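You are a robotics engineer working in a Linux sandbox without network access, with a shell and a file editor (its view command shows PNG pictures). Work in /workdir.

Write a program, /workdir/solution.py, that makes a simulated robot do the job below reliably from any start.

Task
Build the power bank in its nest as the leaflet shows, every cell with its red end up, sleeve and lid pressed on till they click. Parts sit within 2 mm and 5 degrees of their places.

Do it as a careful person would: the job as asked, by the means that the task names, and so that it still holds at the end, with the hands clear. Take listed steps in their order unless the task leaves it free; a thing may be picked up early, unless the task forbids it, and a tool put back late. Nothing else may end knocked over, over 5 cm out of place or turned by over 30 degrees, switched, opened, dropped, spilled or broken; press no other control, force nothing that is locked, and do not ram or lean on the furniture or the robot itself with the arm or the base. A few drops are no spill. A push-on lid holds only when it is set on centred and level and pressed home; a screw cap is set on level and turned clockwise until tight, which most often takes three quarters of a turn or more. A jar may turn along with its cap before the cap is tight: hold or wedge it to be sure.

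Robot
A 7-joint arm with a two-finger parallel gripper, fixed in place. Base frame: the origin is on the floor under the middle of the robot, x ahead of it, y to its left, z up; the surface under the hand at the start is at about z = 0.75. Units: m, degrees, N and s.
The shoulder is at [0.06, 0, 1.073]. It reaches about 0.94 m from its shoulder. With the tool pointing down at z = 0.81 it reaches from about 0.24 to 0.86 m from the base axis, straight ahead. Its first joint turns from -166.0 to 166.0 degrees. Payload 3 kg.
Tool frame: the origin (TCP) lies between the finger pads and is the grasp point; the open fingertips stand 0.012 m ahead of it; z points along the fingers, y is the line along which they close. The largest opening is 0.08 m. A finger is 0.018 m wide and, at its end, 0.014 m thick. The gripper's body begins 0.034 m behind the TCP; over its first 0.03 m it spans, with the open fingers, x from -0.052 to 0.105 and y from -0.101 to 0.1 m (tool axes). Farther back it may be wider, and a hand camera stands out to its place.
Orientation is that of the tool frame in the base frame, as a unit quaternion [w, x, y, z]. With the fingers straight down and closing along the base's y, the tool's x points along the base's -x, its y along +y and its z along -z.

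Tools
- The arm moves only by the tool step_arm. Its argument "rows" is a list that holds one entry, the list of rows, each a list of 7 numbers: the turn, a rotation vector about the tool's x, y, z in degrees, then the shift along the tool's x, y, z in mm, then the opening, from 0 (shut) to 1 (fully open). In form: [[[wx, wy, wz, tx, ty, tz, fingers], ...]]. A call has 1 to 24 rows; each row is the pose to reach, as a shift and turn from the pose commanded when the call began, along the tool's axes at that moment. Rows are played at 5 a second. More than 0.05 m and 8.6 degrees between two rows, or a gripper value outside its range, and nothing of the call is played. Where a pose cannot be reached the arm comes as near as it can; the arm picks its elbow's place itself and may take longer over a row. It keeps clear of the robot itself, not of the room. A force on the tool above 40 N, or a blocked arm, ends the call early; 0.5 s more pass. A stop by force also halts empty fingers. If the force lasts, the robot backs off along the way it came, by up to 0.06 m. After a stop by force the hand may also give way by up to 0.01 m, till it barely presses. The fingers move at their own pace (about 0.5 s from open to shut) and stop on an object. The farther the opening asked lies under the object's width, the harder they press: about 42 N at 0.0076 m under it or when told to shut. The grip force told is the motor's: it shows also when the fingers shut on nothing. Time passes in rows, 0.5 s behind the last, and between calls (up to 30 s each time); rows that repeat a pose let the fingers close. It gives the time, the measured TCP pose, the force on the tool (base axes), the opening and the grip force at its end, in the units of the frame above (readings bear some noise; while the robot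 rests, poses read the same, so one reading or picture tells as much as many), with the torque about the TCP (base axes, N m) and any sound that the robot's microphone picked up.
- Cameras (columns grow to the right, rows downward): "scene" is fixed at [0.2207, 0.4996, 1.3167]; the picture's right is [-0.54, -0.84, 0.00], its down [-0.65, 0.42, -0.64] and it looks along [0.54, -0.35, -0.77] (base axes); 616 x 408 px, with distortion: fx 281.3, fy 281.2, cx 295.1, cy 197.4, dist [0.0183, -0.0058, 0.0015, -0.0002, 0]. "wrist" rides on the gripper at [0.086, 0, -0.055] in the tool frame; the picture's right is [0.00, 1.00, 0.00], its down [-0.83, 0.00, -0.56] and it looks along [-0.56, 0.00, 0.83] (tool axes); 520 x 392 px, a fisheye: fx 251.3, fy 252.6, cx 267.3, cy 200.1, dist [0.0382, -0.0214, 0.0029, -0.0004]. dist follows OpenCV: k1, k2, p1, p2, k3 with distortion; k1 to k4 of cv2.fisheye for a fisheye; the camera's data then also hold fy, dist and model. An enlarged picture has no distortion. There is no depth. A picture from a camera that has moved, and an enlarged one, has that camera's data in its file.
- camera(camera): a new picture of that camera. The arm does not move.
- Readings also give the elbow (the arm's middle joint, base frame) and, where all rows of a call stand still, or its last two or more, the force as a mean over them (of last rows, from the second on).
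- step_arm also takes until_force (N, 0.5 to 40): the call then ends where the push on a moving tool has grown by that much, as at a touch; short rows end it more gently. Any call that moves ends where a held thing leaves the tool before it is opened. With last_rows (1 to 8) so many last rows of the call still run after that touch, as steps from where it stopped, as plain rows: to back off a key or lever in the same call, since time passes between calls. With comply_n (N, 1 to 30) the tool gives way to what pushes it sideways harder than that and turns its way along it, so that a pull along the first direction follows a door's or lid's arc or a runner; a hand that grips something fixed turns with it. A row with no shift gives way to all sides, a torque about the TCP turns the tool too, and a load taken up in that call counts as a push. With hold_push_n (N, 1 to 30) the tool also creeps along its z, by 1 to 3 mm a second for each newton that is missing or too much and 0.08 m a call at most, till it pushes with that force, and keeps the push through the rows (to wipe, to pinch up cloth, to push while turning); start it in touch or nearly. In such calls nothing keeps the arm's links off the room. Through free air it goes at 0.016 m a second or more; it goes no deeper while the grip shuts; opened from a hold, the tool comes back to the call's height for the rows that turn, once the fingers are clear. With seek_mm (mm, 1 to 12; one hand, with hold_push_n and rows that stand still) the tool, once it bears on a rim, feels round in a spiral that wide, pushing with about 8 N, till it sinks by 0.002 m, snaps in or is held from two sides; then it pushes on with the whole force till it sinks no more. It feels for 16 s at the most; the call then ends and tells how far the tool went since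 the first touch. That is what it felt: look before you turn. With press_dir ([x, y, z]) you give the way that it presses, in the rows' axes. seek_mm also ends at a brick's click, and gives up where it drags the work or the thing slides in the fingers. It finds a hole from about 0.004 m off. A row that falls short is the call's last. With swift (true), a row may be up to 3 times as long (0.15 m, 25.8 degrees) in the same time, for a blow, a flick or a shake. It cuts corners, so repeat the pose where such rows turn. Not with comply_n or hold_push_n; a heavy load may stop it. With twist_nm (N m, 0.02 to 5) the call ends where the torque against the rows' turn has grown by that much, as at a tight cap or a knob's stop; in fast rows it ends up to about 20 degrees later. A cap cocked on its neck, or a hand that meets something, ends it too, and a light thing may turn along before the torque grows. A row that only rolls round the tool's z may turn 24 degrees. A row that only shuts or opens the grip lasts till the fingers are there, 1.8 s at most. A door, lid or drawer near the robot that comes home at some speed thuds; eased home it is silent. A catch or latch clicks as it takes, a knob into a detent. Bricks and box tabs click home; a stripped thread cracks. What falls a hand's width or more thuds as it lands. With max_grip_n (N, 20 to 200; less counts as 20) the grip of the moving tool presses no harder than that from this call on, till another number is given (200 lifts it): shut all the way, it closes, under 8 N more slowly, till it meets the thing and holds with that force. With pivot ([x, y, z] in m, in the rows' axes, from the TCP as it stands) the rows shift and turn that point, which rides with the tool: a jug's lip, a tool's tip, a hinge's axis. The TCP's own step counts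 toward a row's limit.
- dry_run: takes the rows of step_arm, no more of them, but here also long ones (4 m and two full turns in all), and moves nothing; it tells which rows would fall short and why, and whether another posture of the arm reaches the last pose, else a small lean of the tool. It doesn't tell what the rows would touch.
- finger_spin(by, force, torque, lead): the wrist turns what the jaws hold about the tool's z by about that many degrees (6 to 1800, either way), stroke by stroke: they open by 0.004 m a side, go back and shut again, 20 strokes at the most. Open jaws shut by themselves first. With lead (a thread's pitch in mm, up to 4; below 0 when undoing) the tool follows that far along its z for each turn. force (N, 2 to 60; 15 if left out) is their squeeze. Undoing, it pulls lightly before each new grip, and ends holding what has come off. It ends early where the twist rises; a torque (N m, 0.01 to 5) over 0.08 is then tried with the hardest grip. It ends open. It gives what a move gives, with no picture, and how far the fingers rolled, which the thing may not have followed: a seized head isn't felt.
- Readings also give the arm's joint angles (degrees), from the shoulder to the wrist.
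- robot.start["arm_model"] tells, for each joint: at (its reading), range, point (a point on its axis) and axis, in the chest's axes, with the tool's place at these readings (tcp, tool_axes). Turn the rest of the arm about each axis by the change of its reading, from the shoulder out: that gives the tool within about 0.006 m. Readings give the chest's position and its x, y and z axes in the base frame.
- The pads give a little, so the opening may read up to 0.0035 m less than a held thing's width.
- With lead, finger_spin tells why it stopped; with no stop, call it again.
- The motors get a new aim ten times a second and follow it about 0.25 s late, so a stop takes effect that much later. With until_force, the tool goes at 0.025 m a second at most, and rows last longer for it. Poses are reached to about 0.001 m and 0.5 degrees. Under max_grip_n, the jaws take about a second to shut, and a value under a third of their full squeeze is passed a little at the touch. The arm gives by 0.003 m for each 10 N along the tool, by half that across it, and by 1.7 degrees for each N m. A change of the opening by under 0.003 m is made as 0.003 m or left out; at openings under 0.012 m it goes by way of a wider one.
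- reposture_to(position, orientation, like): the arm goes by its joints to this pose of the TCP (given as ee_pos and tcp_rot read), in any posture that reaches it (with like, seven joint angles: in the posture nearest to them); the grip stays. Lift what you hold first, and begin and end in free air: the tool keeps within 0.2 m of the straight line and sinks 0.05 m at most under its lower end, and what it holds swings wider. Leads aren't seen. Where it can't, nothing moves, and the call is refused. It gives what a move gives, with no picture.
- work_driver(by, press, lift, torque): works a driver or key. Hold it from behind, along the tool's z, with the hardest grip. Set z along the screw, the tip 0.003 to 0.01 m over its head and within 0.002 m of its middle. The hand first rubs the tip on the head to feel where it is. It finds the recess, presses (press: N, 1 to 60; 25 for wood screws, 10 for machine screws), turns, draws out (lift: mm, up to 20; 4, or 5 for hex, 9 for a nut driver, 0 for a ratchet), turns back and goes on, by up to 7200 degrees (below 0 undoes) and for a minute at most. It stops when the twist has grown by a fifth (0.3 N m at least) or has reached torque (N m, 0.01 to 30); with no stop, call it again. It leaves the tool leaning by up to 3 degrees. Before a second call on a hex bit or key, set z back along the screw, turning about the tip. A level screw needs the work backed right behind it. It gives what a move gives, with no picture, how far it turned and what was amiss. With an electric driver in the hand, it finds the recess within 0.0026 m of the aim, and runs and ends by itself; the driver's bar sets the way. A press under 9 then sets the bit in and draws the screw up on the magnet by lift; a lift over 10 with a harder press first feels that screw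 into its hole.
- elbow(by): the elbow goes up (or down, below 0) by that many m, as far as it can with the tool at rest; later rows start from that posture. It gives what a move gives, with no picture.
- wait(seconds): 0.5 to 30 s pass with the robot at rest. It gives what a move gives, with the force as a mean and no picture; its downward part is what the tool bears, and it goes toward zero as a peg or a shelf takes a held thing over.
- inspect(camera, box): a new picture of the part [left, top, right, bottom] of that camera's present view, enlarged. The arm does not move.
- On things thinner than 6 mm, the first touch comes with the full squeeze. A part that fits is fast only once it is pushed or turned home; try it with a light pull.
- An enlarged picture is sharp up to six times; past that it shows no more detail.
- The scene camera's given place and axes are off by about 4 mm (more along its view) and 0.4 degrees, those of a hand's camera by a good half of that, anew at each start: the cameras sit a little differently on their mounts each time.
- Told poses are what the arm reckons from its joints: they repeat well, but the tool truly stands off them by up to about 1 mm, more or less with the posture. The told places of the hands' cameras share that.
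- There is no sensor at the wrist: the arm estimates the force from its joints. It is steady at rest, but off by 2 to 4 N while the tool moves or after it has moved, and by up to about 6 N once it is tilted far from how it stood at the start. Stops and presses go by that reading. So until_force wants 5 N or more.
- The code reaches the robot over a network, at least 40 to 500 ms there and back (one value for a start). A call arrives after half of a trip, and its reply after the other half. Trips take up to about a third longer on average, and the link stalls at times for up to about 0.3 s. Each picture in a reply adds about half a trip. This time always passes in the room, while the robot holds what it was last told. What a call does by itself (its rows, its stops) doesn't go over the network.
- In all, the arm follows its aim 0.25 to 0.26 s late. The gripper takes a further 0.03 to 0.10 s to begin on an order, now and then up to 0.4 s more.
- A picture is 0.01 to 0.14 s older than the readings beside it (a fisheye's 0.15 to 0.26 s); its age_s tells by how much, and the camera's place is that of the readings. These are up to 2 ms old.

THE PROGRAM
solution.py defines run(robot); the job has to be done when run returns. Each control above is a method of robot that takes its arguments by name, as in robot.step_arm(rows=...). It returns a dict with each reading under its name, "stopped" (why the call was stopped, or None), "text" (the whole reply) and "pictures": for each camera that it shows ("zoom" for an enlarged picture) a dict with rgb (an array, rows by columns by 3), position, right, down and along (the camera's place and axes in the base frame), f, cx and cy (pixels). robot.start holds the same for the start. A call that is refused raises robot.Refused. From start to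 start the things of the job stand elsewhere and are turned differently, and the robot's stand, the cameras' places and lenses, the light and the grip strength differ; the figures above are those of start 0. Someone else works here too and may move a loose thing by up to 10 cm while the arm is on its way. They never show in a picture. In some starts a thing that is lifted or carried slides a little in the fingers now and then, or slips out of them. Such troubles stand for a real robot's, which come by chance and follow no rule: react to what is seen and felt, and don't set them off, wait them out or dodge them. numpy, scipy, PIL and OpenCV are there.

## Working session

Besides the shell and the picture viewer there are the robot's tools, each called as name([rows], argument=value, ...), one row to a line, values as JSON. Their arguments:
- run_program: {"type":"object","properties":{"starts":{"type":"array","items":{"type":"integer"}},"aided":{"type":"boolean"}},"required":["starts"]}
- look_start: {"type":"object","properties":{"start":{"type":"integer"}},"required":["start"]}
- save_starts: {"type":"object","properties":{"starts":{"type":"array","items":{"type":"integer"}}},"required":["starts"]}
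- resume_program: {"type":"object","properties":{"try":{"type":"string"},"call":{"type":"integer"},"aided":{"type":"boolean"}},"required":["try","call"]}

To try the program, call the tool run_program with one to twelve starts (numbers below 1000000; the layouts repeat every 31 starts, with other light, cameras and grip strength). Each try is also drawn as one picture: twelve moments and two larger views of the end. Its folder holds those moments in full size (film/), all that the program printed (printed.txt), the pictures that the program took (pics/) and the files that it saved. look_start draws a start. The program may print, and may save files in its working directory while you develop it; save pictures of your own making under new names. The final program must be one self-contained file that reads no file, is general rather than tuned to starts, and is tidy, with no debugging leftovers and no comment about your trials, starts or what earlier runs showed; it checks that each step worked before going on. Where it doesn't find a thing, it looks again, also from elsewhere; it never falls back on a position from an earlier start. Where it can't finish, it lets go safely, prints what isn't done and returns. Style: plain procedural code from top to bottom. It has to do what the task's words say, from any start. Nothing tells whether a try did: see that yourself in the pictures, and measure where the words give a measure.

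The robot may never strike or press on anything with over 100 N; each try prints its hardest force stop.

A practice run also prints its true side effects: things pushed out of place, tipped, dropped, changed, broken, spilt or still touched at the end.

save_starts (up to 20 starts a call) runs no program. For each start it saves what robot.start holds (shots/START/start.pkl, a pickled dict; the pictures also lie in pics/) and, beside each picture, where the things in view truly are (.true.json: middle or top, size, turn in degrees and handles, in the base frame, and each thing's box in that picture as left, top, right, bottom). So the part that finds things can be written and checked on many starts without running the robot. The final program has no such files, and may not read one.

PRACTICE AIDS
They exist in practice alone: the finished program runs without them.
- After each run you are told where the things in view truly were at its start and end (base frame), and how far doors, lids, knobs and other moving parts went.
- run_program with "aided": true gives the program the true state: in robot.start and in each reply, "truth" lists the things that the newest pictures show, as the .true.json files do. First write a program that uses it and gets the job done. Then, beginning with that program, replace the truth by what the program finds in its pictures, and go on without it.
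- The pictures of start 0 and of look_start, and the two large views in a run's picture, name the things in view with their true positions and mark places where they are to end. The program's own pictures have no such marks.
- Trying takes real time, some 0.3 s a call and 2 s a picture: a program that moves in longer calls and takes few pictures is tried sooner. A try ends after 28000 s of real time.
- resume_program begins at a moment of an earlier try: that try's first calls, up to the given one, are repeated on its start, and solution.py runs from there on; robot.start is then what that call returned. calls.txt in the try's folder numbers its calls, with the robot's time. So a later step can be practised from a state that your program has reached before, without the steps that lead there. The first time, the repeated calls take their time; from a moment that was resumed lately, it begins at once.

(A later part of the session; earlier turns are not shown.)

```bash
cd /workdir; cat src/55_find.py src/57_search.py
```

```text
# ---------------------------------------------------------------- finding things

ON_ITS_FACE = turn("z", 90) @ turn("x", 90)
ON_ITS_SIDE = ON_ITS_FACE @ turn("z", 90)
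# The ways a part may rest: its attitude, the height of what it rests on, and the length, width
# and height of the face that it then shows from above, in mm.
RESTS = {"plate": [(np.eye(4), 11, 69, 47, 1.5), (np.eye(4), 0, 69, 47, 1.5)],
         "spacer": [(np.eye(4), 0, 69, 47, 20)],
         "cell": [(ON_ITS_FACE, 3.8, 65, 18.4, 9.2), (ON_ITS_FACE, 0, 65, 18.4, 9.2)],
         "cap": [(np.eye(4), 0, 69, 47, 12)],
         "board": [(np.eye(4), 0, 56, 36, 1.2)],
         "sleeve": [(ON_ITS_FACE, 0, 72, 73, 53), (np.eye(4), 0, 75, 53, 72), (ON_ITS_SIDE, 0, 72, 51, 75)],
         "lid": [(np.eye(4), 0, 75, 53, 11)]}


def resting_pose(name, attitude):
    """The pose of a part that rests in this attitude on the origin."""
    points = apply(attitude, points_of(name))
    low, high = points.min(0), points.max(0)
    return shift(*-(low + high)[:2] / 2, -(low[2] if name != "cell" else -CELL_RADIUS)) @ attitude


def laid_flat(view, frame, xs, ys):
    """The picture's colours on a grid in the frame's plane, and where they show."""
    points = apply(frame, np.stack([*np.meshgrid(xs, ys), np.zeros((len(ys), len(xs)))], -1))
    pixels = project(view, points)
    blocked = hidden(points.reshape(-1, 3), view.pose[:3, 3], view.boxes, 3 * MM).reshape(len(ys), len(xs))
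    return colours_at(view, pixels), in_picture(view, pixels) & ~blocked


def tint(name, colours, white):
    """How much colours look like those of a part, from 0 to 1; glare makes them pale."""
    red, green, blue = np.moveaxis(np.log((colours + 8) / (white + 8)), -1, 0)
    dark = -(red + green + blue) / 3
    if name == "plate":
        likeness = np.minimum(green - red, green - blue + 0.08) / 0.12
    elif name == "cap":
        likeness = np.minimum(red - green + np.minimum(blue - green, 0), red - blue) / 0.22
    elif name == "cell":
        likeness = np.minimum(red - green + 0.05, blue - green) / 0.2
    elif name == "spacer":
        likeness = np.minimum((dark - 0.2) / 0.5, 2 - np.abs(blue - red) / 0.2)
    elif name == "sleeve":
        likeness = np.minimum(2 - (np.abs(red - green) + np.abs(blue - green)) / 0.12, (1.4 - dark) / 0.5)
    else:
        likeness = np.minimum(np.minimum(blue - green, blue - red) / 0.1, (dark + 0.1) / 0.2)
    return np.clip(likeness, 0, 1).astype(np.float32)


def stencil(rectangles, angle, grid):
    """A filter that averages over some rectangles (x, y, length, width), turned by an angle."""
    reach = int(max(np.hypot(abs(x) + length / 2, abs(y) + width / 2) for x, y, length, width in rectangles) / grid) + 2
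    line = np.arange(-reach, reach + 1) * grid
    spots = np.stack(np.meshgrid(line, line), -1) @ turn("z", angle)[:2, :2]
    cover = sum(np.prod(np.clip((np.array([length, width]) / 2 - np.abs(spots - [x, y])) / grid + 0.5, 0, 1), -1)
                for x, y, length, width in rectangles)
    return (cover / cover.sum()).astype(np.float32)


def averaged(image, rectangles, angle, grid):
    return cv2.filter2D(image, -1, stencil(rectangles, angle, grid), borderType=cv2.BORDER_CONSTANT)


def bench_in(job, views):
    """Where the row of cells puts the bench frame, and how clearly the row shows."""
    grid, level = 4 * MM, job.bench[2, 3]
    xs, ys = np.arange(-0.6, 1.1, grid), np.arange(-1.0, 1.0, grid)
    purple, seen = 0, 1e-3
    for view in views:
        colours, shown = laid_flat(view, shift(z=level + 15 * MM), xs, ys)
        white = np.median(view.image[view.image.min(2) >= np.percentile(view.image.min(2), 70)], 0)
        purple, seen = purple + shown * tint("cell", colours, white), seen + shown.astype(np.float32)
    middle = np.mean(RACK_SLOTS, 0)
    cells = [(0, y - middle[1], 45 * MM, 14 * MM) for _, y in RACK_SLOTS]
    gaps = [(0, RACK_PITCH * i, 45 * MM, 8 * MM) for i in range(-3, 4)]
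    best = (0.0, job.bench)
    for angle in range(0, 180, 3):
        score = averaged(purple / seen, cells, angle, grid) - averaged(purple / seen, gaps, angle, grid)
        row, column = np.unravel_index(score.argmax(), score.shape)
        if score[row, column] > best[0]:
            rack = shift(xs[column], ys[row], level) @ turn("z", angle)
            facing = 0 if rack[:3, 0] @ (rack[:3, 3] - job.shoulder) > 0 else 180
            best = score[row, column], rack @ turn("z", facing) @ shift(*-middle)
    return best


def rectangles_in(job, views, name, face, area, count):
    """The likeliest places on the bench of a level face (length, width, height) with a part's colour."""
    grid, (length, width, height) = 2 * MM, face
    xs, ys = (np.arange(low - 0.05, high + 0.05, grid) for low, high in area)
    slopes, colour, seen = [], 0, 1e-3
    for view in views:
        colours, shown = laid_flat(view, job.bench @ shift(z=height), xs, ys)
        soft = cv2.GaussianBlur(np.sqrt(colours + 8), (0, 0), 0.8)
        gx, gy = (cv2.Sobel(soft, -1, *order, scale=1 / 8) for order in ((1, 0), (0, 1)))
        slopes.append([np.sum(a * b, -1) * shown for a, b in ((gx, gx), (gx, gy), (gy, gy))])
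        colour, seen = np.maximum(colour, shown * tint(name, colours, view.white)), seen + shown.astype(np.float32)

    def edges_across(angle):
        c, s = np.cos(np.radians(angle)), np.sin(np.radians(angle))
        total = 0
        for xx, xy, yy in slopes:
            across = c * c * xx + 2 * c * s * xy + s * s * yy
            strength = np.sqrt(np.maximum(0, 3 * across - 2 * (xx + yy)))
            total = total + strength / (strength + 0.25)
        return (total / np.maximum(seen, 1)).astype(np.float32)

    angles, scores = np.arange(0, 180, 6), []
    edges = [edges_across(angle) for angle in angles]
    for i, angle in enumerate(angles):
        ends = averaged(edges[i], [(side * length / 2, 0, 3 * MM, 0.9 * width) for side in (-1, 1)], angle, grid)
        sides = averaged(edges[i - 15], [(0, side * width / 2, 0.9 * length, 3 * MM) for side in (-1, 1)], angle, grid)
        inside = averaged(colour, [(0, 0, length - 6 * MM, width - 6 * MM)], angle, grid)
        scores.append(np.sqrt(np.maximum(ends * sides, 0)) * (0.3 + inside))
    score, which = np.max(scores, 0)[25:-25, 25:-25], np.argmax(scores, 0)[25:-25, 25:-25]
    x, y = np.meshgrid(xs[25:-25], ys[25:-25])
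    if name != "nest":
        score[(np.abs(x) < 0.04) & (np.abs(y) < 0.05)] = 0
    found = []
    while len(found) < count and score.max() > 0.08:
        at = np.unravel_index(score.argmax(), score.shape)
        found.append(job.bench @ shift(x[at], y[at]) @ turn("z", angles[which[at]]))
        score[np.hypot(x - x[at], y - y[at]) < 0.4 * width + 5 * MM] = 0
    return found


def colour_matches(views, name, pose):
    """For each picture that shows a part, how much of the part has its colour just inside its outline."""
    if name == "nest":
        return [1.0]
    middle, half = BODIES[name][0]
    points = box_points(np.zeros(3), half, 8 * MM)
    points = apply(pose, middle + 0.86 * points[np.sum(np.abs(points) > half - 1e-9, 1) > 1])
    matches = []
    for view in views:
        pixels = project(view, points)
        shown = in_picture(view, pixels) & ~hidden(points, view.pose[:3, 3], view.boxes)
        if shown.mean() > 0.25:
            matches.append(tint(name, colours_at(view, pixels)[shown], view.white).mean())
    return matches or [0.0]


def weighed(views, name, pose, spread):
    """Fits a part in each picture by itself. Gives the part with the mean of the better fits and a score."""
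    fits = [fit_part([view], name, pose, spread) for view in views
            if in_picture(view, project(view, pose[:3, 3])) and not hidden(pose[None, :3, 3], view.pose[:3, 3], view.boxes)[0]]
    fits = sorted(fits, key=lambda fit: -fit[1])[:2] or [(pose, 0.0)]
    good = [vector_of(inverse(pose) @ fitted) for fitted, support in fits if support >= fits[0][1] - 0.1]
    part = part_of(name, pose @ step_of(np.mean(good, 0)))
    part.score = np.mean([support for _, support in fits]) * min(1, 0.45 + max(colour_matches(views, name, part.pose)))
    return part


def red_end_up(views, pose):
    """The pose of a cell, end for end if need be, so that its z points to the red end."""
    redness = 0
    for view in views:
        points = apply(pose, [[0, 0, z * MM] for z in (2, 4, 6, 59, 61, 63)])
        points = points + CELL_RADIUS * unit(np.cross(pose[:3, 2], np.cross(view.pose[:3, 3] - points, pose[:3, 2])))
        pixels = project(view, points)
        if in_picture(view, pixels).all() and not hidden(points, view.pose[:3, 3], view.boxes).any():
            red, _, blue = np.log(colours_at(view, pixels) + 8).T
            redness += (red - blue) @ [-1, -1, -1, 1, 1, 1]
    return pose if redness > 0 else end_for_end("cell", pose)


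def floor_under(job, name, place):
    """The height of what a part would rest on at a place: the cells' rack, the plate's rest or the bench."""
    spot = apply(inverse(job.bench), place[:3, 3])[:2]
    if name == "cell" and np.all(np.abs(spot - np.mean(RACK_SLOTS, 0)) < [0.04, 0.1]):
        return RACK_HEIGHT
    return REST_HEIGHT if name == "plate" and np.linalg.norm(spot - PLATE_REST) < 0.03 else 0


def candidates_in(job, views, name, count):
    """Places where pictures of the bench seem to show a part lying level, each with a score."""
    candidates = []
    for attitude, base, length, width, height in RESTS[name]:
        face = np.array([length, width, base + height]) * MM
        for place in rectangles_in(job, views, name, face, ((-0.22, 0.19), (-0.39, 0.44)), count + 2):
            for way in (0, 90) if abs(length - width) < 5 else (0,):
                pose = place @ turn("z", way) @ shift(z=base * MM) @ resting_pose(name, attitude)
                if abs(floor_under(job, name, place) - base * MM) < MM:
                    candidates.append(weighed(views, name, pose, [3.5, 3.5, 0, 0, 0, 4]))
    return candidates


def place_is_taken(job, part):
    core = (apply(part.pose, points_of(part.name)) - middle_of(part)) * 0.6 + middle_of(part)
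    return gap_to(core, loose_boxes(job)).min() < 0


def missing(job):
    """The names of the parts that are still to be built in and whose places aren't known."""
    names = STEPS[len(job.built):]
    for part in job.loose:
        names.remove(part.name)
    return names


def survey(job, views):
    """Finds the parts that lie about on the bench."""
    job.loose = []
    candidates = [part for name in set(STEPS) for part in candidates_in(job, views, name, STEPS.count(name))]
    for part in sorted(candidates, key=lambda part: -part.score):
        if part.name in missing(job) and part.score > 0.45 and not place_is_taken(job, part):
            if part.name == "cell":
                part.pose = red_end_up(views, part.pose)
            job.loose.append(part)
    print("survey", [(p.name, round(p.score, 2)) for p in job.loose]); compare(job)  # DEV


def with_white(job, view):
    """Notes the colour of the bare bench in a view."""
    colours, shown = laid_flat(view, job.bench, np.arange(-0.2, 0.18, 0.01), np.arange(-0.25, 0.25, 0.01))
    view.white = np.median(colours[shown], 0) if shown.any() else np.full(3, 180, np.float32)
    return view


def overview(job, attempt):
    """Pictures of the whole bench from three sides; from a little elsewhere at each attempt."""
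    set_fingers(job, FULL_OPENING)
    stack = [(job.nest @ shift(z=part.pose[2, 3] - job.nest[2, 3] + 10 * MM), np.array([36, 25, 45]) * MM)
             for part in job.built[-1:]]
    views, swerve = [], (0, 25, -25)[attempt % 3]
    for y, bearing, away in ((-0.1, -75, 0.36), (0.02, 15, 0.4), (0.15, 85, 0.36)):
        point = apply(job.bench, [-0.02, y, 0])
        if go_to_look(job, point, heading(job.bench[:3, 0]) + bearing + swerve, -10, away):
            views.append(with_white(job, seen_past(look(job), stack)))
    if not views:
        raise Trouble("the arm can't get to where it would see the bench")
    return views


def look_round(job):
    """Gives pictures of the surroundings, more of them each time."""
    pictures = job.robot.start["pictures"]
    fixed, first = view_of(pictures["scene"]), view_of(pictures["wrist"])
    first.boxes = hand_boxes(first.told @ inverse(job.mount), FULL_OPENING)
    yield [fixed, first]
    yield [first]
    yield [fixed]
    for bearing in (0, 50, -50, 100):
        goal = shift(*job.shoulder[:2], job.bench[2, 3] + 0.33) @ turn("z", bearing) @ shift(0.5) @ DOWN
        for joints in postures(job, [goal])[0][:1]:
            swing(job, goal, joints)
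            yield [look(job)]


def find_nest(job):
    """Finds the bench by its row of cells and then the nest on it. Gives pictures of the bench."""
    for attempt, views in enumerate(look_round(job)):
        clearness, bench = bench_in(job, views)
        print("bench", round(clearness, 2), bench[:2, 3], round(heading(bench[:3, 0])))  # DEV
        if clearness < 0.3:
            continue
        job.bench, job.nest = bench, bench @ turn("z", 90)
        views = overview(job, attempt)
        places = rectangles_in(job, views, "nest", np.array([75, 53, 17]) * MM, ((-0.05, 0.05), (-0.05, 0.05)), 3)
        nests = [weighed(views, "nest", place, [4, 4, 1, 0, 0, 4]) for place in places]
        nest = max(nests, key=lambda nest: nest.score - distance(nest.pose, bench) / 0.2, default=None)
        if nest and nest.score > 0.3:
            flip = 0 if nest.pose[:3, 0] @ job.nest[:3, 0] > 0 else 180
            job.nest = shift(*nest.pose[:2, 3], bench[2, 3]) @ turn("z", heading(nest.pose[:3, 0]) + flip)
            job.bench = job.nest @ turn("z", -90)
            note("nest", job.nest, nest.score)  # DEV
            return views
    raise Trouble("the nest was not found")


# ---------------------------------------------------------------- searching for a part in any attitude

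LOOKALIKES = {"cap": "cell", "board": "lid", "lid": "board"}


def colour_map(job, view, name):
    """How much each pixel speaks for a part being there, or against it. Known parts may hide it,
    and those of its own colour tell nothing."""
    likeness = tint(name, cv2.GaussianBlur(view.image, (0, 0), 2), view.white) - 0.4
    for part in job.built + job.loose:
        outline = cv2.convexHull(project(view, corners_of(part.name, part.pose, MM)).astype(np.int32))
        covered = cv2.fillConvexPoly(np.zeros(likeness.shape, np.uint8), outline, 1) > 0
        likeness[covered] = likeness[covered].clip(-0.1, 0 if part.name in (name, LOOKALIKES.get(name)) else 1)
    return cv2.GaussianBlur(likeness, (0, 0), 6)


def patches_of(half):
    """The middles of patches that cover a box, and their normals, as long as the patches are large."""
    counts = np.maximum(1, np.round(half / (4.5 * MM))).astype(int)
    middles, normals = [], []
    for axis in range(3):
        lines = [((np.arange(count) + 0.5) / count * 2 - 1) * size for count, size in zip(counts, half)]
        lines[axis] = np.array([-1, 1]) * half[axis]
        middles.append(np.stack(np.meshgrid(*lines), -1).reshape(-1, 3))
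        normals.append(np.tile(np.eye(3)[axis] * np.prod(np.delete(half / counts, axis)), (len(middles[-1]), 1)))
    return np.concatenate(middles), np.concatenate(normals)


def poses_by_colour(job, views, name, point):
    """Draws random poses round a point toward those whose outline covers most of the part's colour.
    Gives the best few that differ."""
    points = points_of(name)[points_of(name)[:, 2] < (2 * MM if name == "board" else 1)]
    middle, half = (points.max(0) + points.min(0)) / 2, np.ptp(points, axis=0) / 2
    patches, normals = patches_of(half)
    maps = [colour_map(job, view, name) for view in views]

    def scores_of(places, turns):
        axes = turns.as_matrix().transpose(0, 2, 1)
        spots, total = patches @ axes + places[:, None], 0
        for view, likeness in zip(views, maps):
            pixels = project(view, spots).astype(np.float32)
            facing = np.abs(np.sum(normals @ axes * unit(view.pose[:3, 3] - places)[:, None], -1))
            total = total + np.sum(facing * cv2.remap(likeness, pixels[..., 0], pixels[..., 1], cv2.INTER_LINEAR), 1)
        return total - 0.2 * np.maximum(0, job.bench[2, 3] - spots[..., 2].min(1))

    random = np.random.default_rng(0)
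    places = random.uniform([*point[:2] - 0.06, job.bench[2, 3]], [*point[:2] + 0.06, point[2] + 0.04], (4000, 3))
    turns = Rotation.from_quat(random.normal(size=(4000, 4)))
    scores = scores_of(places, turns)
    for count, stride in ((400, 1), (200, 0.5), (100, 0.25), (60, 0.1)):
        best = np.argsort(-scores)[:count]
        places, turns, scores = places[best], turns[best], scores[best]
        for _ in range(25):
            tried_places = places + random.normal(0, 6 * MM * stride, (count, 3))
            tried_turns = Rotation.from_rotvec(random.normal(0, 0.3 * stride, (count, 3))) * turns
            tried = scores_of(tried_places, tried_turns)
            better = tried > scores
            places[better], turns[better], scores[better] = tried_places[better], tried_turns[better], tried[better]
    poses = []
    for i in np.argsort(-scores):
        pose = pose_of(places[i], turns[i].as_matrix())
        if scores[i] > 0 and all(gap_to(apply(pose, patches), [(other, half)]).max() > 4 * MM for other in poses):
            poses.append(pose)
    return [way @ shift(*-middle) for pose in poses[:3] for way in (pose, pose @ turn("y", 180))]


def lettering_lean(view, pose):
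    """Above 0 if the two lines of lettering on the sleeve stand upright along its z, the shorter over
    the longer; below 0 if they stand on their heads; 0 if they can't be read."""
    toward = unit(apply(inverse(pose), view.pose[:3, 3]))[1]
    face = pose @ shift(0, np.sign(toward) * 26.5 * MM, 36 * MM) @ turn("x", 90)
    colours, shown = laid_flat(view, face, np.arange(-31, 31, 0.25) * MM, np.arange(-16, 16, 0.25) * MM)
    grey = cv2.GaussianBlur(colours.mean(-1), (0, 0), 1)
    ink = 1 - grey / ndimage.grey_closing(grey + 1e-3, 15)
    ink = ink > max(0.04, 0.35 * np.percentile(ink, 98))
    lower, upper = (np.nonzero(half)[1] for half in np.split(ink, 2))
    stray = ink[:16].sum() + ink[-16:].sum()
    if abs(toward) < 0.3 or not shown.all() or min(len(lower), len(upper)) < 400 or stray > 0.1 * ink.sum():
        return 0
    longer = np.ptp(np.percentile(lower, [2, 98])) / np.ptp(np.percentile(upper, [2, 98])) - 1
    print("lettering", round(longer, 2), len(lower), len(upper))  # DEV
    return longer if 0.07 < abs(longer) < 0.35 else 0


def close_views(job, point, attempt):
    """Enlarged pictures of the surroundings of a point, from up to three sides that nothing hides it from."""
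    around = point + np.array([[x, y, z] for x in (-1, 1) for y in (-1, 1) for z in (-0.4, 0.4)]) * 0.06
    boxes = [box for part in job.built for box in boxes_of(part.name, part.pose)]
    boxes = boxes if gap_to(point[None], boxes)[0] > 5 * MM else []
    views, used = [], []
    for side in np.array([20, 135, -100, 80, -45, 180, 50, -15, 110, -135]) + (0, 25, -25)[attempt % 3]:
        tool = viewpoint(job, point, heading(point - job.shoulder) + side, 0, 0.21)
        fresh = len(views) < 3 and all(abs((side - other + 180) % 360 - 180) > 50 for other in used)
        if fresh and not hidden(point[None], (tool @ job.mount)[:3, 3], boxes)[0] and go_if_able(job, tool):
            view = with_white(job, look(job, around))
            views.append(seen_past(view, in_the_way(job, view) + boxes_of("nest", job.nest)))
            used.append(side)
    return views


def best_explanation(job, views, name, point, guesses):
    """The part in the pose that the pictures bear out best, if there is one that could be true."""
    solid = obstacles(job, job.built)
    best, best_score = None, 0.55
    for guess in guesses + ([] if name == "sleeve" else poses_by_colour(job, views, name, point)):
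        pose, _ = likeliest_fit(views, name, guess, ([2.5, 2.5, 2.5, 3, 3, 3], [7, 7, 7, 11, 11, 8]))
        pose, support = fit_part(views, name, pose, [1.5, 1.5, 1.5, 2, 2, 2], loose=2)
        points = apply(pose, points_of(name))
        rests = gap_to(points, solid).min() > -4 * MM and gap_to(points, obstacles(job)).min() < 4 * MM
        score = support * (1 if name == "sleeve" else min(1, 0.2 + 1.4 * np.mean(colour_matches(views, name, pose))))
        score -= 0.1 * (name not in ("cell", "sleeve") and pose[2, 2] < 0)
        print(f"   guess {middle_of(part_of(name, pose))} z {pose[:3, 2]} s {support:.2f} {score:.2f} {rests}")  # DEV
        if rests and score > best_score:
            best, best_score = pose, score
    if best is None:
        return None
    if name == "cell":
        best = red_end_up(views, best)
    if name == "sleeve" and (sum(lettering_lean(view, best) for view in views) or best[2, 2] + 0.7) < 0:
        best = end_for_end(name, best)
    return part_of(name, canonical(name, best))


def search(job, views, name, attempt):
    """Looks closely at the places where a missing part may be: where pictures of the bench seem to show it,
    under where it was last seen, and in its seat. Gives it, or None."""
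    leads = [part for part in candidates_in(job, views, name, missing(job).count(name) + sum(
        part.name == name for part in job.loose)) if part.score > 0.25 and not place_is_taken(job, part)]
    last = job.last_seen.get(name)
    if last:
        for lead in leads:
            lead.score -= np.linalg.norm((middle_of(lead) - middle_of(last))[:2])
        leads.append(part_of(name, dropped(job, last)))
        leads[-1].score = 0.5
    if name == STEPS[len(job.built)]:
        leads.append(part_of(name, seat_of(job, name, last.pose if last else np.eye(4))))
        leads[-1].score = 0.4
    print("leads", name, [(middle_of(p).round(3).tolist(), round(p.score, 2)) for p in leads])  # DEV
    for _ in range(4):
        if not leads:
            break
        point = middle_of(max(leads, key=lambda lead: lead.score))
        near = [lead.pose for lead in leads if np.linalg.norm(middle_of(lead) - point) < 0.05]
        leads = [lead for lead in leads if np.linalg.norm(middle_of(lead) - point) > 0.03]
        close = close_views(job, point, attempt)
        keep_study(job, name, point, near, len(close))  # DEV
        part = best_explanation(job, close, name, point, near) if close else None
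        if part:
            return part
    return None


def dropped(job, part):
    """The pose in which a part would first touch something if it fell straight down."""
    points, boxes, fall = apply(part.pose, points_of(part.name)), obstacles(job), 0.0
    while gap_to(points - fall * UP, boxes).min() > 2 * MM and fall < 0.5:
        fall += 2 * MM
    return raised(part.pose, -fall)
```

```bash
cd /workdir; cat src/60_plan.py
```

```text
# ---------------------------------------------------------------- choosing grasps and places

RACK_PITCH = 34 * MM
RACK_SLOTS = [(-0.14, 0.04 + RACK_PITCH * i) for i in range(6)]
RACK_HEIGHT = 3.8 * MM
PLATE_REST, REST_HEIGHT = (-0.025, 0.165), 11 * MM
FIXTURES = [
    (shift(0.2, 0, -0.05), np.array([0.43, 1.0, 0.05])),                            # the bench
    (shift(-0.14, 0.125, 0.002), np.array([0.04, 0.105, 0.002])),                   # the cell rack
    (shift(*PLATE_REST, 0.0015), np.array([0.03, 0.03, 0.0015])),                   # the plate's rest
    (shift(*PLATE_REST, 0.005), np.array([0.017, 0.027, 0.005])),
    (shift(0.19) @ turn("y", 35) @ shift(0.1, 0, 0.16), np.array([0.1, 1.0, 0.18])),  # the leaflets
    (shift(0, -0.6, 0.04), np.array([0.2, 0.205, 0.04])),                           # other work, right and left
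    (shift(0, 0.6, 0.021), np.array([0.2, 0.215, 0.021])),
]
# What the fingers close on, in mm: its length, width and top, and how far down they take it to seat
# it and to shift it about.
HANDLES = {"plate": (69, 47, 1.5, 3.6, 3.6), "spacer": (69, 47, 20, 9.5, 14), "cap": (69, 47, 12, 9, 10.3),
           "board": (42, 14, 16.6, 9.5, 12.5), "sleeve": (75, 53, 72, 15, 15), "lid": (75, 53, 11, 5.3, 9.3)}
LEANS = (0, -15, 15, -25, 28, -33, -42)


def obstacles(job, without=()):
    boxes = [(job.bench @ pose, half) for pose, half in FIXTURES] + boxes_of("nest", job.nest)
    for part in job.built + job.loose:
        if not any(part is other for other in without):
            boxes += boxes_of(part.name, part.pose)
    return boxes


def hand_fits(job, tool, opening, boxes, room=0.7 * MM):
    return (gap_to(apply(tool, finger_points(opening)), boxes).min() > room
            and gap_to(apply(tool, PALM_POINTS), boxes).min() > room + 5 * MM)


def is_upright(pose):
    return pose[2, 2] > 0.9


def grasp_of(pose, width, cost):
    return SimpleNamespace(pose=pose, width=width, cost=cost, opening=min(width + 9 * MM, FULL_OPENING), feels=False)


def grasps_from_above(length, width, tips, leans, offsets, cost=0.0):
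    """Grasps across the width of a level frame, with the fingers' lowest point at a given height."""
    grasps = []
    for flip in (0, 180):
        for lean in leans:
            angle = np.radians(abs(lean))
            height = tips + (7.5 * np.cos(angle) + 4.5 * np.sin(angle) + 4.5) * MM
            for offset in np.array(offsets) * (length / 2 - 10 * MM):
                pose = turn("z", flip) @ shift(offset, 0, height) @ turn("y", -lean) @ DOWN
                grasps.append(grasp_of(pose, width, cost + abs(lean) / 8 + abs(offset) / (10 * MM)))
    return grasps


def turned(grasps, frame):
    return [SimpleNamespace(**{**vars(grasp), "pose": frame @ grasp.pose}) for grasp in grasps]


def upright_grasps(name, seating):
    length, width, top, seat_depth, shift_depth = np.array(HANDLES[name]) * MM
    tips = top - (seat_depth if seating else shift_depth)
    leans, offsets = ((0, -10, 10), (0, 0.4, -0.4)) if seating else (LEANS, (0, 0.5, 1, -0.6, -1))
    grasps = grasps_from_above(length, width, tips, leans, offsets)
    if not (seating and name == "sleeve"):
        grasps += turned(grasps_from_above(width, length, tips, leans, offsets, 2.5), turn("z", 90))
    if name == "plate":
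        for grasp in grasps_from_above(length, width, 1.5 * MM, (0,), (0, 0.5, -0.5), 6):
            grasp.feels = True
            grasps.append(grasp)
    return grasps


def lying_grasps(name):
    """Grasps from above on a cell or the sleeve that lies with its y, or the sleeve's x, up."""
    level = pose_of(rotation=[[0, 1, 0], [0, 0, 1], [1, 0, 0]])
    if name == "cell":
        across = [grasp for depth, cost in ((5, 1), (2.5, 5)) for grasp in grasps_from_above(
            CELL_LENGTH, 2 * CELL_RADIUS, -depth * MM, LEANS, (0, 0.6, -0.6, 1.1, -1.1), cost)]
        by_the_ends = grasps_from_above(26 * MM, CELL_LENGTH, -6 * MM, LEANS, (0, 1, -1))
        return turned(across + turned(by_the_ends, turn("z", 90)), shift(z=CELL_LENGTH / 2) @ level)
    grasps = []
    for roll, width, height in ((0, 75, 53), (180, 75, 53), (90, 53, 75), (-90, 53, 75)):
        flat = grasps_from_above(72 * MM, width * MM, (height / 2 - 20) * MM, (0, -15, 15, -30), (0, 0.6, -0.6))
        grasps += turned(flat, turn("z", roll) @ shift(z=36 * MM) @ level)
    return grasps


def upending_grasps(name):
    """Grasps on the top end with the hand at 45 degrees, so that it leans as much with the part
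    lying as with the part standing."""
    leaning = turn("z", -90) @ turn("y", -45) @ DOWN
    if name == "cell":
        return [grasp_of(shift(0, 6.2 * MM, CELL_LENGTH + 1.5 * MM) @ leaning, 2 * CELL_RADIUS, 0)]
    return [grasp_of(turn("z", roll) @ shift(0, (height / 2 - 11) * MM, 64 * MM) @ leaning, width * MM, 0)
            for roll, width, height in ((0, 75, 53), (180, 75, 53), (90, 53, 75), (-90, 53, 75))]


def bottom_end_grasps(name):
    return turned(upending_grasps(name), end_for_end(name, np.eye(4)))


def seating_grasps(name):
    return upending_grasps(name) if name == "cell" else upright_grasps(name, True)


def backed(tool, by):
    return tool @ shift(z=-by)


def withdrawn(tool):
    return raised(backed(tool, 20 * MM), 30 * MM)


def pick_cost(job, pose, grasp, boxes):
    tool = pose @ grasp.pose
    if tool[2, 2] > -0.6 or abs(tool[2, 1]) > 0.3 or not within_reach(job, tool):
        return np.inf
    if not all(hand_fits(job, backed(tool, by), grasp.opening, boxes) for by in (0, 20 * MM, 60 * MM)):
        return np.inf
    costs = postures(job, [backed(tool, 65 * MM), tool, raised(tool, 30 * MM)])[1]
    return grasp.cost + costs.min(initial=np.inf)


def place_cost(job, pose, grasp, boxes):
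    tool = pose @ grasp.pose
    if tool[2, 2] > -0.5 or abs(tool[2, 1]) > 0.3 or not within_reach(job, tool):
        return np.inf
    if not hand_fits(job, tool, grasp.width + 4 * MM, boxes, 0.3 * MM):
        return np.inf
    return postures(job, [raised(tool, 70 * MM), tool, withdrawn(tool)])[1].min(initial=np.inf)


def cheapest(options, cost_of, enough=8):
    """The cheapest of (lower bound, option) pairs, found without costing them all; None if none will do."""
    best, best_cost, found = None, np.inf, 0
    for bound, option in sorted(options, key=lambda pair: pair[0]):
        if bound >= best_cost or found >= enough:
            break
        cost = cost_of(option)
        found += np.isfinite(cost)
        if cost < best_cost:
            best, best_cost = option, cost
    return best, best_cost


def best_move(job, part, grasps, places, without=(), then=None):
    """The grasp and the place, out of (cost, pose) pairs, that suit each other and the arm best.
    then(pose) adds what the next step would cost from a place."""
    boxes = obstacles(job, [part, *without])
    chosen, later = {}, {}

    def cost_of_place(index, grasp):
        bound, pose = places[index]
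        cost = bound + place_cost(job, pose, grasp, boxes)
        if then and np.isfinite(cost):
            if index not in later:
                later[index] = then(pose)
            cost += later[index]
        return cost

    def cost_of_grasp(grasp):
        cost = pick_cost(job, part.pose, grasp, boxes)
        if not np.isfinite(cost):
            return cost
        options = [(bound, index) for index, (bound, _) in enumerate(places)]
        chosen[id(grasp)], more = cheapest(options, lambda index: cost_of_place(index, grasp), 24 if not then else 6)
        return cost + more

    grasp, cost = cheapest([(grasp.cost, grasp) for grasp in grasps], cost_of_grasp, 4)
    return grasp and SimpleNamespace(part=part, grasp=grasp, place=places[chosen[id(grasp)]][1], cost=cost, seats=False)


def next_pick_cost(job, part, grasps, without):
    """What taking the part with one of these grasps would cost, as a function of where it is put."""
    boxes = obstacles(job, [part, *without])
    return lambda pose: cheapest([(g.cost, g) for g in grasps], lambda g: pick_cost(job, pose, g, boxes), 2)[1]


def free_places(job, part, attitude, bearings, radius, away_from=None):
    """Poses on the bare bench, with their costs: the roomier, the nearer to where the part is and the nearer
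    to a radius from the shoulder, the cheaper. The attitude is turned to these bearings from the shoulder's line."""
    points = apply(attitude, points_of(part.name))
    attitude = shift(*-points.mean(0)[:2], -points[:, 2].min()) @ attitude
    spots = apply(job.bench, [[x, y, 0] for x in np.arange(-0.16, 0.13, 0.02) for y in np.arange(-0.3, 0.31, 0.02)])
    boxes = obstacles(job, [part])[1:]
    room = gap_to(spots + 5 * MM * UP, boxes)
    costs = (np.maximum(0, np.abs(np.linalg.norm((spots - job.shoulder)[:, :2], axis=1) - radius) - 0.05) / 0.04
             + np.maximum(0, 0.08 - room) / 0.02 + np.linalg.norm(spots - middle_of(part), axis=1) / 0.15
             + np.maximum(0, 0.16 - np.linalg.norm(spots - job.nest[:3, 3], axis=1)) / 0.03)
    if away_from:
        room[np.linalg.norm(spots - middle_of(away_from), axis=1) < 0.17] = 0
    places, taken = [], []
    for i in np.argsort(costs):
        if room[i] > 0.045 and len(taken) < 14 and all(np.linalg.norm(spots[i] - spot) > 0.035 for spot in taken):
            taken.append(spots[i])
            for bearing, cost in bearings:
                pose = shift(*spots[i]) @ turn("z", heading(spots[i] - job.shoulder) + bearing) @ attitude
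                if gap_to(apply(pose, points_of(part.name)), boxes).min() > 10 * MM:
                    places.append((costs[i] + cost, pose))
    return places


def free_slots(job, cell):
    """The empty slots of the rack, as poses of a cell that lies there either way round
    with its red end standing out of the row."""
    places = []
    for x, y in RACK_SLOTS:
        middle = job.bench @ shift(x, y, RACK_HEIGHT + CELL_RADIUS)
        cost = np.linalg.norm(middle_of(cell) - middle[:3, 3]) / 0.1
        for way in (90, -90):
            for out in (16, 20):
                pose = middle @ turn("z", way) @ turn("x", 90) @ shift(z=out * MM - CELL_LENGTH / 2)
                if gap_to(apply(pose, points_of("cell")), loose_boxes(job, cell)).min(initial=1) > 5 * MM:
                    places.append((cost + out / 20, pose))
    return places


def loose_boxes(job, without=None):
    return [box for part in job.loose if part is not without for box in boxes_of(part.name, part.pose)]


def attitude_of(pose):
    """How a part would rest on the bench, with its heading taken out: that of its x when it stands,
    else that of its z."""
    most = np.abs(pose[2, :3]).argmax()
    upward = pose[:3, most] * np.sign(pose[2, most])
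    righting = np.radians(angle_between(upward, UP)) * unit(np.cross(upward, UP))
    level = step_of(np.r_[0, 0, 0, righting]) @ pose_of(rotation=pose[:3, :3])
    return turn("z", -heading(level[:3, 0 if most == 2 else 2])) @ level


def handier_move(job, part, without=(), away_from=None):
    """A move that brings a part nearer to being seated: turned round, stood up or fetched nearer."""
    name = part.name
    seatable = next_pick_cost(job, part, seating_grasps(name), without)
    toward_robot = [(180 + off, abs(abs(off) - 30) / 30) for off in (-50, -30, 0, 30, 50)]
    if name == "cell":
        grasps = lying_grasps(name)
        if abs(part.pose[2, 2]) > 0.2:
            grasps += upending_grasps(name) + bottom_end_grasps(name)
        on_the_bench = free_places(job, part, ON_ITS_FACE, toward_robot, 0.62, away_from)
        return (best_move(job, part, grasps, free_slots(job, part), without, seatable)
                or best_move(job, part, grasps, on_the_bench, without, seatable))
    standing = free_places(job, part, np.eye(4), [(bearing, 0) for bearing in range(0, 360, 30)], 0.63, away_from)
    if name != "sleeve" or is_upright(part.pose):
        return best_move(job, part, upright_grasps(name, False), standing, without, seatable)
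    move = best_move(job, part, upending_grasps(name), standing, without, seatable)
    if move and (move.cost < 14 or part.moves):
        return move
    upendable = next_pick_cost(job, part, upending_grasps(name), without)
    if part.pose[2, 2] < -0.7:
        lying = free_places(job, part, ON_ITS_FACE, toward_robot + [(way, 3) for way in (0, 60, -60)], 0.70, away_from)
        lying += [(cost, pose @ turn("z", 180)) for cost, pose in lying]
        return best_move(job, part, bottom_end_grasps(name), lying, without)
    lying = free_places(job, part, attitude_of(part.pose), toward_robot, 0.70, away_from)
    return best_move(job, part, lying_grasps(name), lying, without, upendable) or move


def plan_for(job, part, seats, without=()):
    """The next move on the way from where a part is to its seat; its field seats tells if it is the last."""
    direct = best_move(job, part, seating_grasps(part.name), seats, without)
    if direct and (direct.cost < 12 or part.moves):
        detour = None
    else:
        detour = handier_move(job, part, without)
    if direct and not detour:
        direct.seats = True
    return detour or direct


def next_move(job, parts, seats):
    """The next move toward seating one of some like parts, the first if it can be;
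    if need be, that of another part which is in the way."""
    for part in parts:
        stands = part.name == "cell" and abs(part.pose[2, 2]) > 0.8
        for _ in range(12 if stands else 1):
            move = plan_for(job, part, seats)
            if move:
                return move
            part.pose = part.pose @ turn("z", 30 * stands)
        if np.linalg.norm((middle_of(part) - job.nest[:3, 3])[:2]) < 0.08:
            break
    part = parts[0]
    for other in sorted(job.loose, key=lambda other: np.linalg.norm(middle_of(other) - middle_of(part))):
        near = np.linalg.norm(middle_of(other) - middle_of(part)) < 0.17
        if other.name != part.name and near and plan_for(job, part, seats, [other]):
            move = handier_move(job, other, away_from=part)
            if move:
                return move
    return None


def drag_for(job, part):
    """A way to draw a part with the shut fingertips to where it has more room: the tool's poses at
    the start and at the end."""
    boxes, points, middle = obstacles(job, [part]), apply(part.pose, points_of(part.name)), middle_of(part)

    def room(way):
        low = [np.minimum(gap_to(points + share * way, boxes[1:]), 0.02).mean() for share in (0.2, 0.5, 1)]
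        return np.mean(low) + 0.2 * min(gap_to((middle + way + 0.06 * UP)[None], boxes[1:])[0], 0.12)

    ways = sorted((turn("z", bearing)[:3, 0] * 0.06 for bearing in range(0, 360, 30)), key=room)[:-6:-1]
    spots = [middle] + [0.3 * middle + 0.7 * points[(points @ way).argmax()] for way in ways]
    for lean in (0, 20, -20, 40, -40):
        for spot in spots:
            under = np.linalg.norm((points - spot)[:, :2], axis=1) < 0.012
            spot = shift(*spot[:2], points[under, 2].max(initial=middle[2]) + 12 * MM)
            for bearing in heading(middle - job.shoulder) + np.arange(0, 360, 20):
                start = spot @ turn("z", bearing) @ turn("y", lean) @ DOWN
                if not all(hand_fits(job, raised(start, height), 0, boxes) for height in (-3 * MM, 0.04)):
                    continue
                for way in ways:
                    tools = [raised(start, 0.04), start, shift(*way / 2) @ start, shift(*way) @ start]
                    if all(hand_fits(job, tool, 0, boxes) for tool in tools[2:]) and len(postures(job, tools)[0]):
                        return start, tools[-1]
    return None
```

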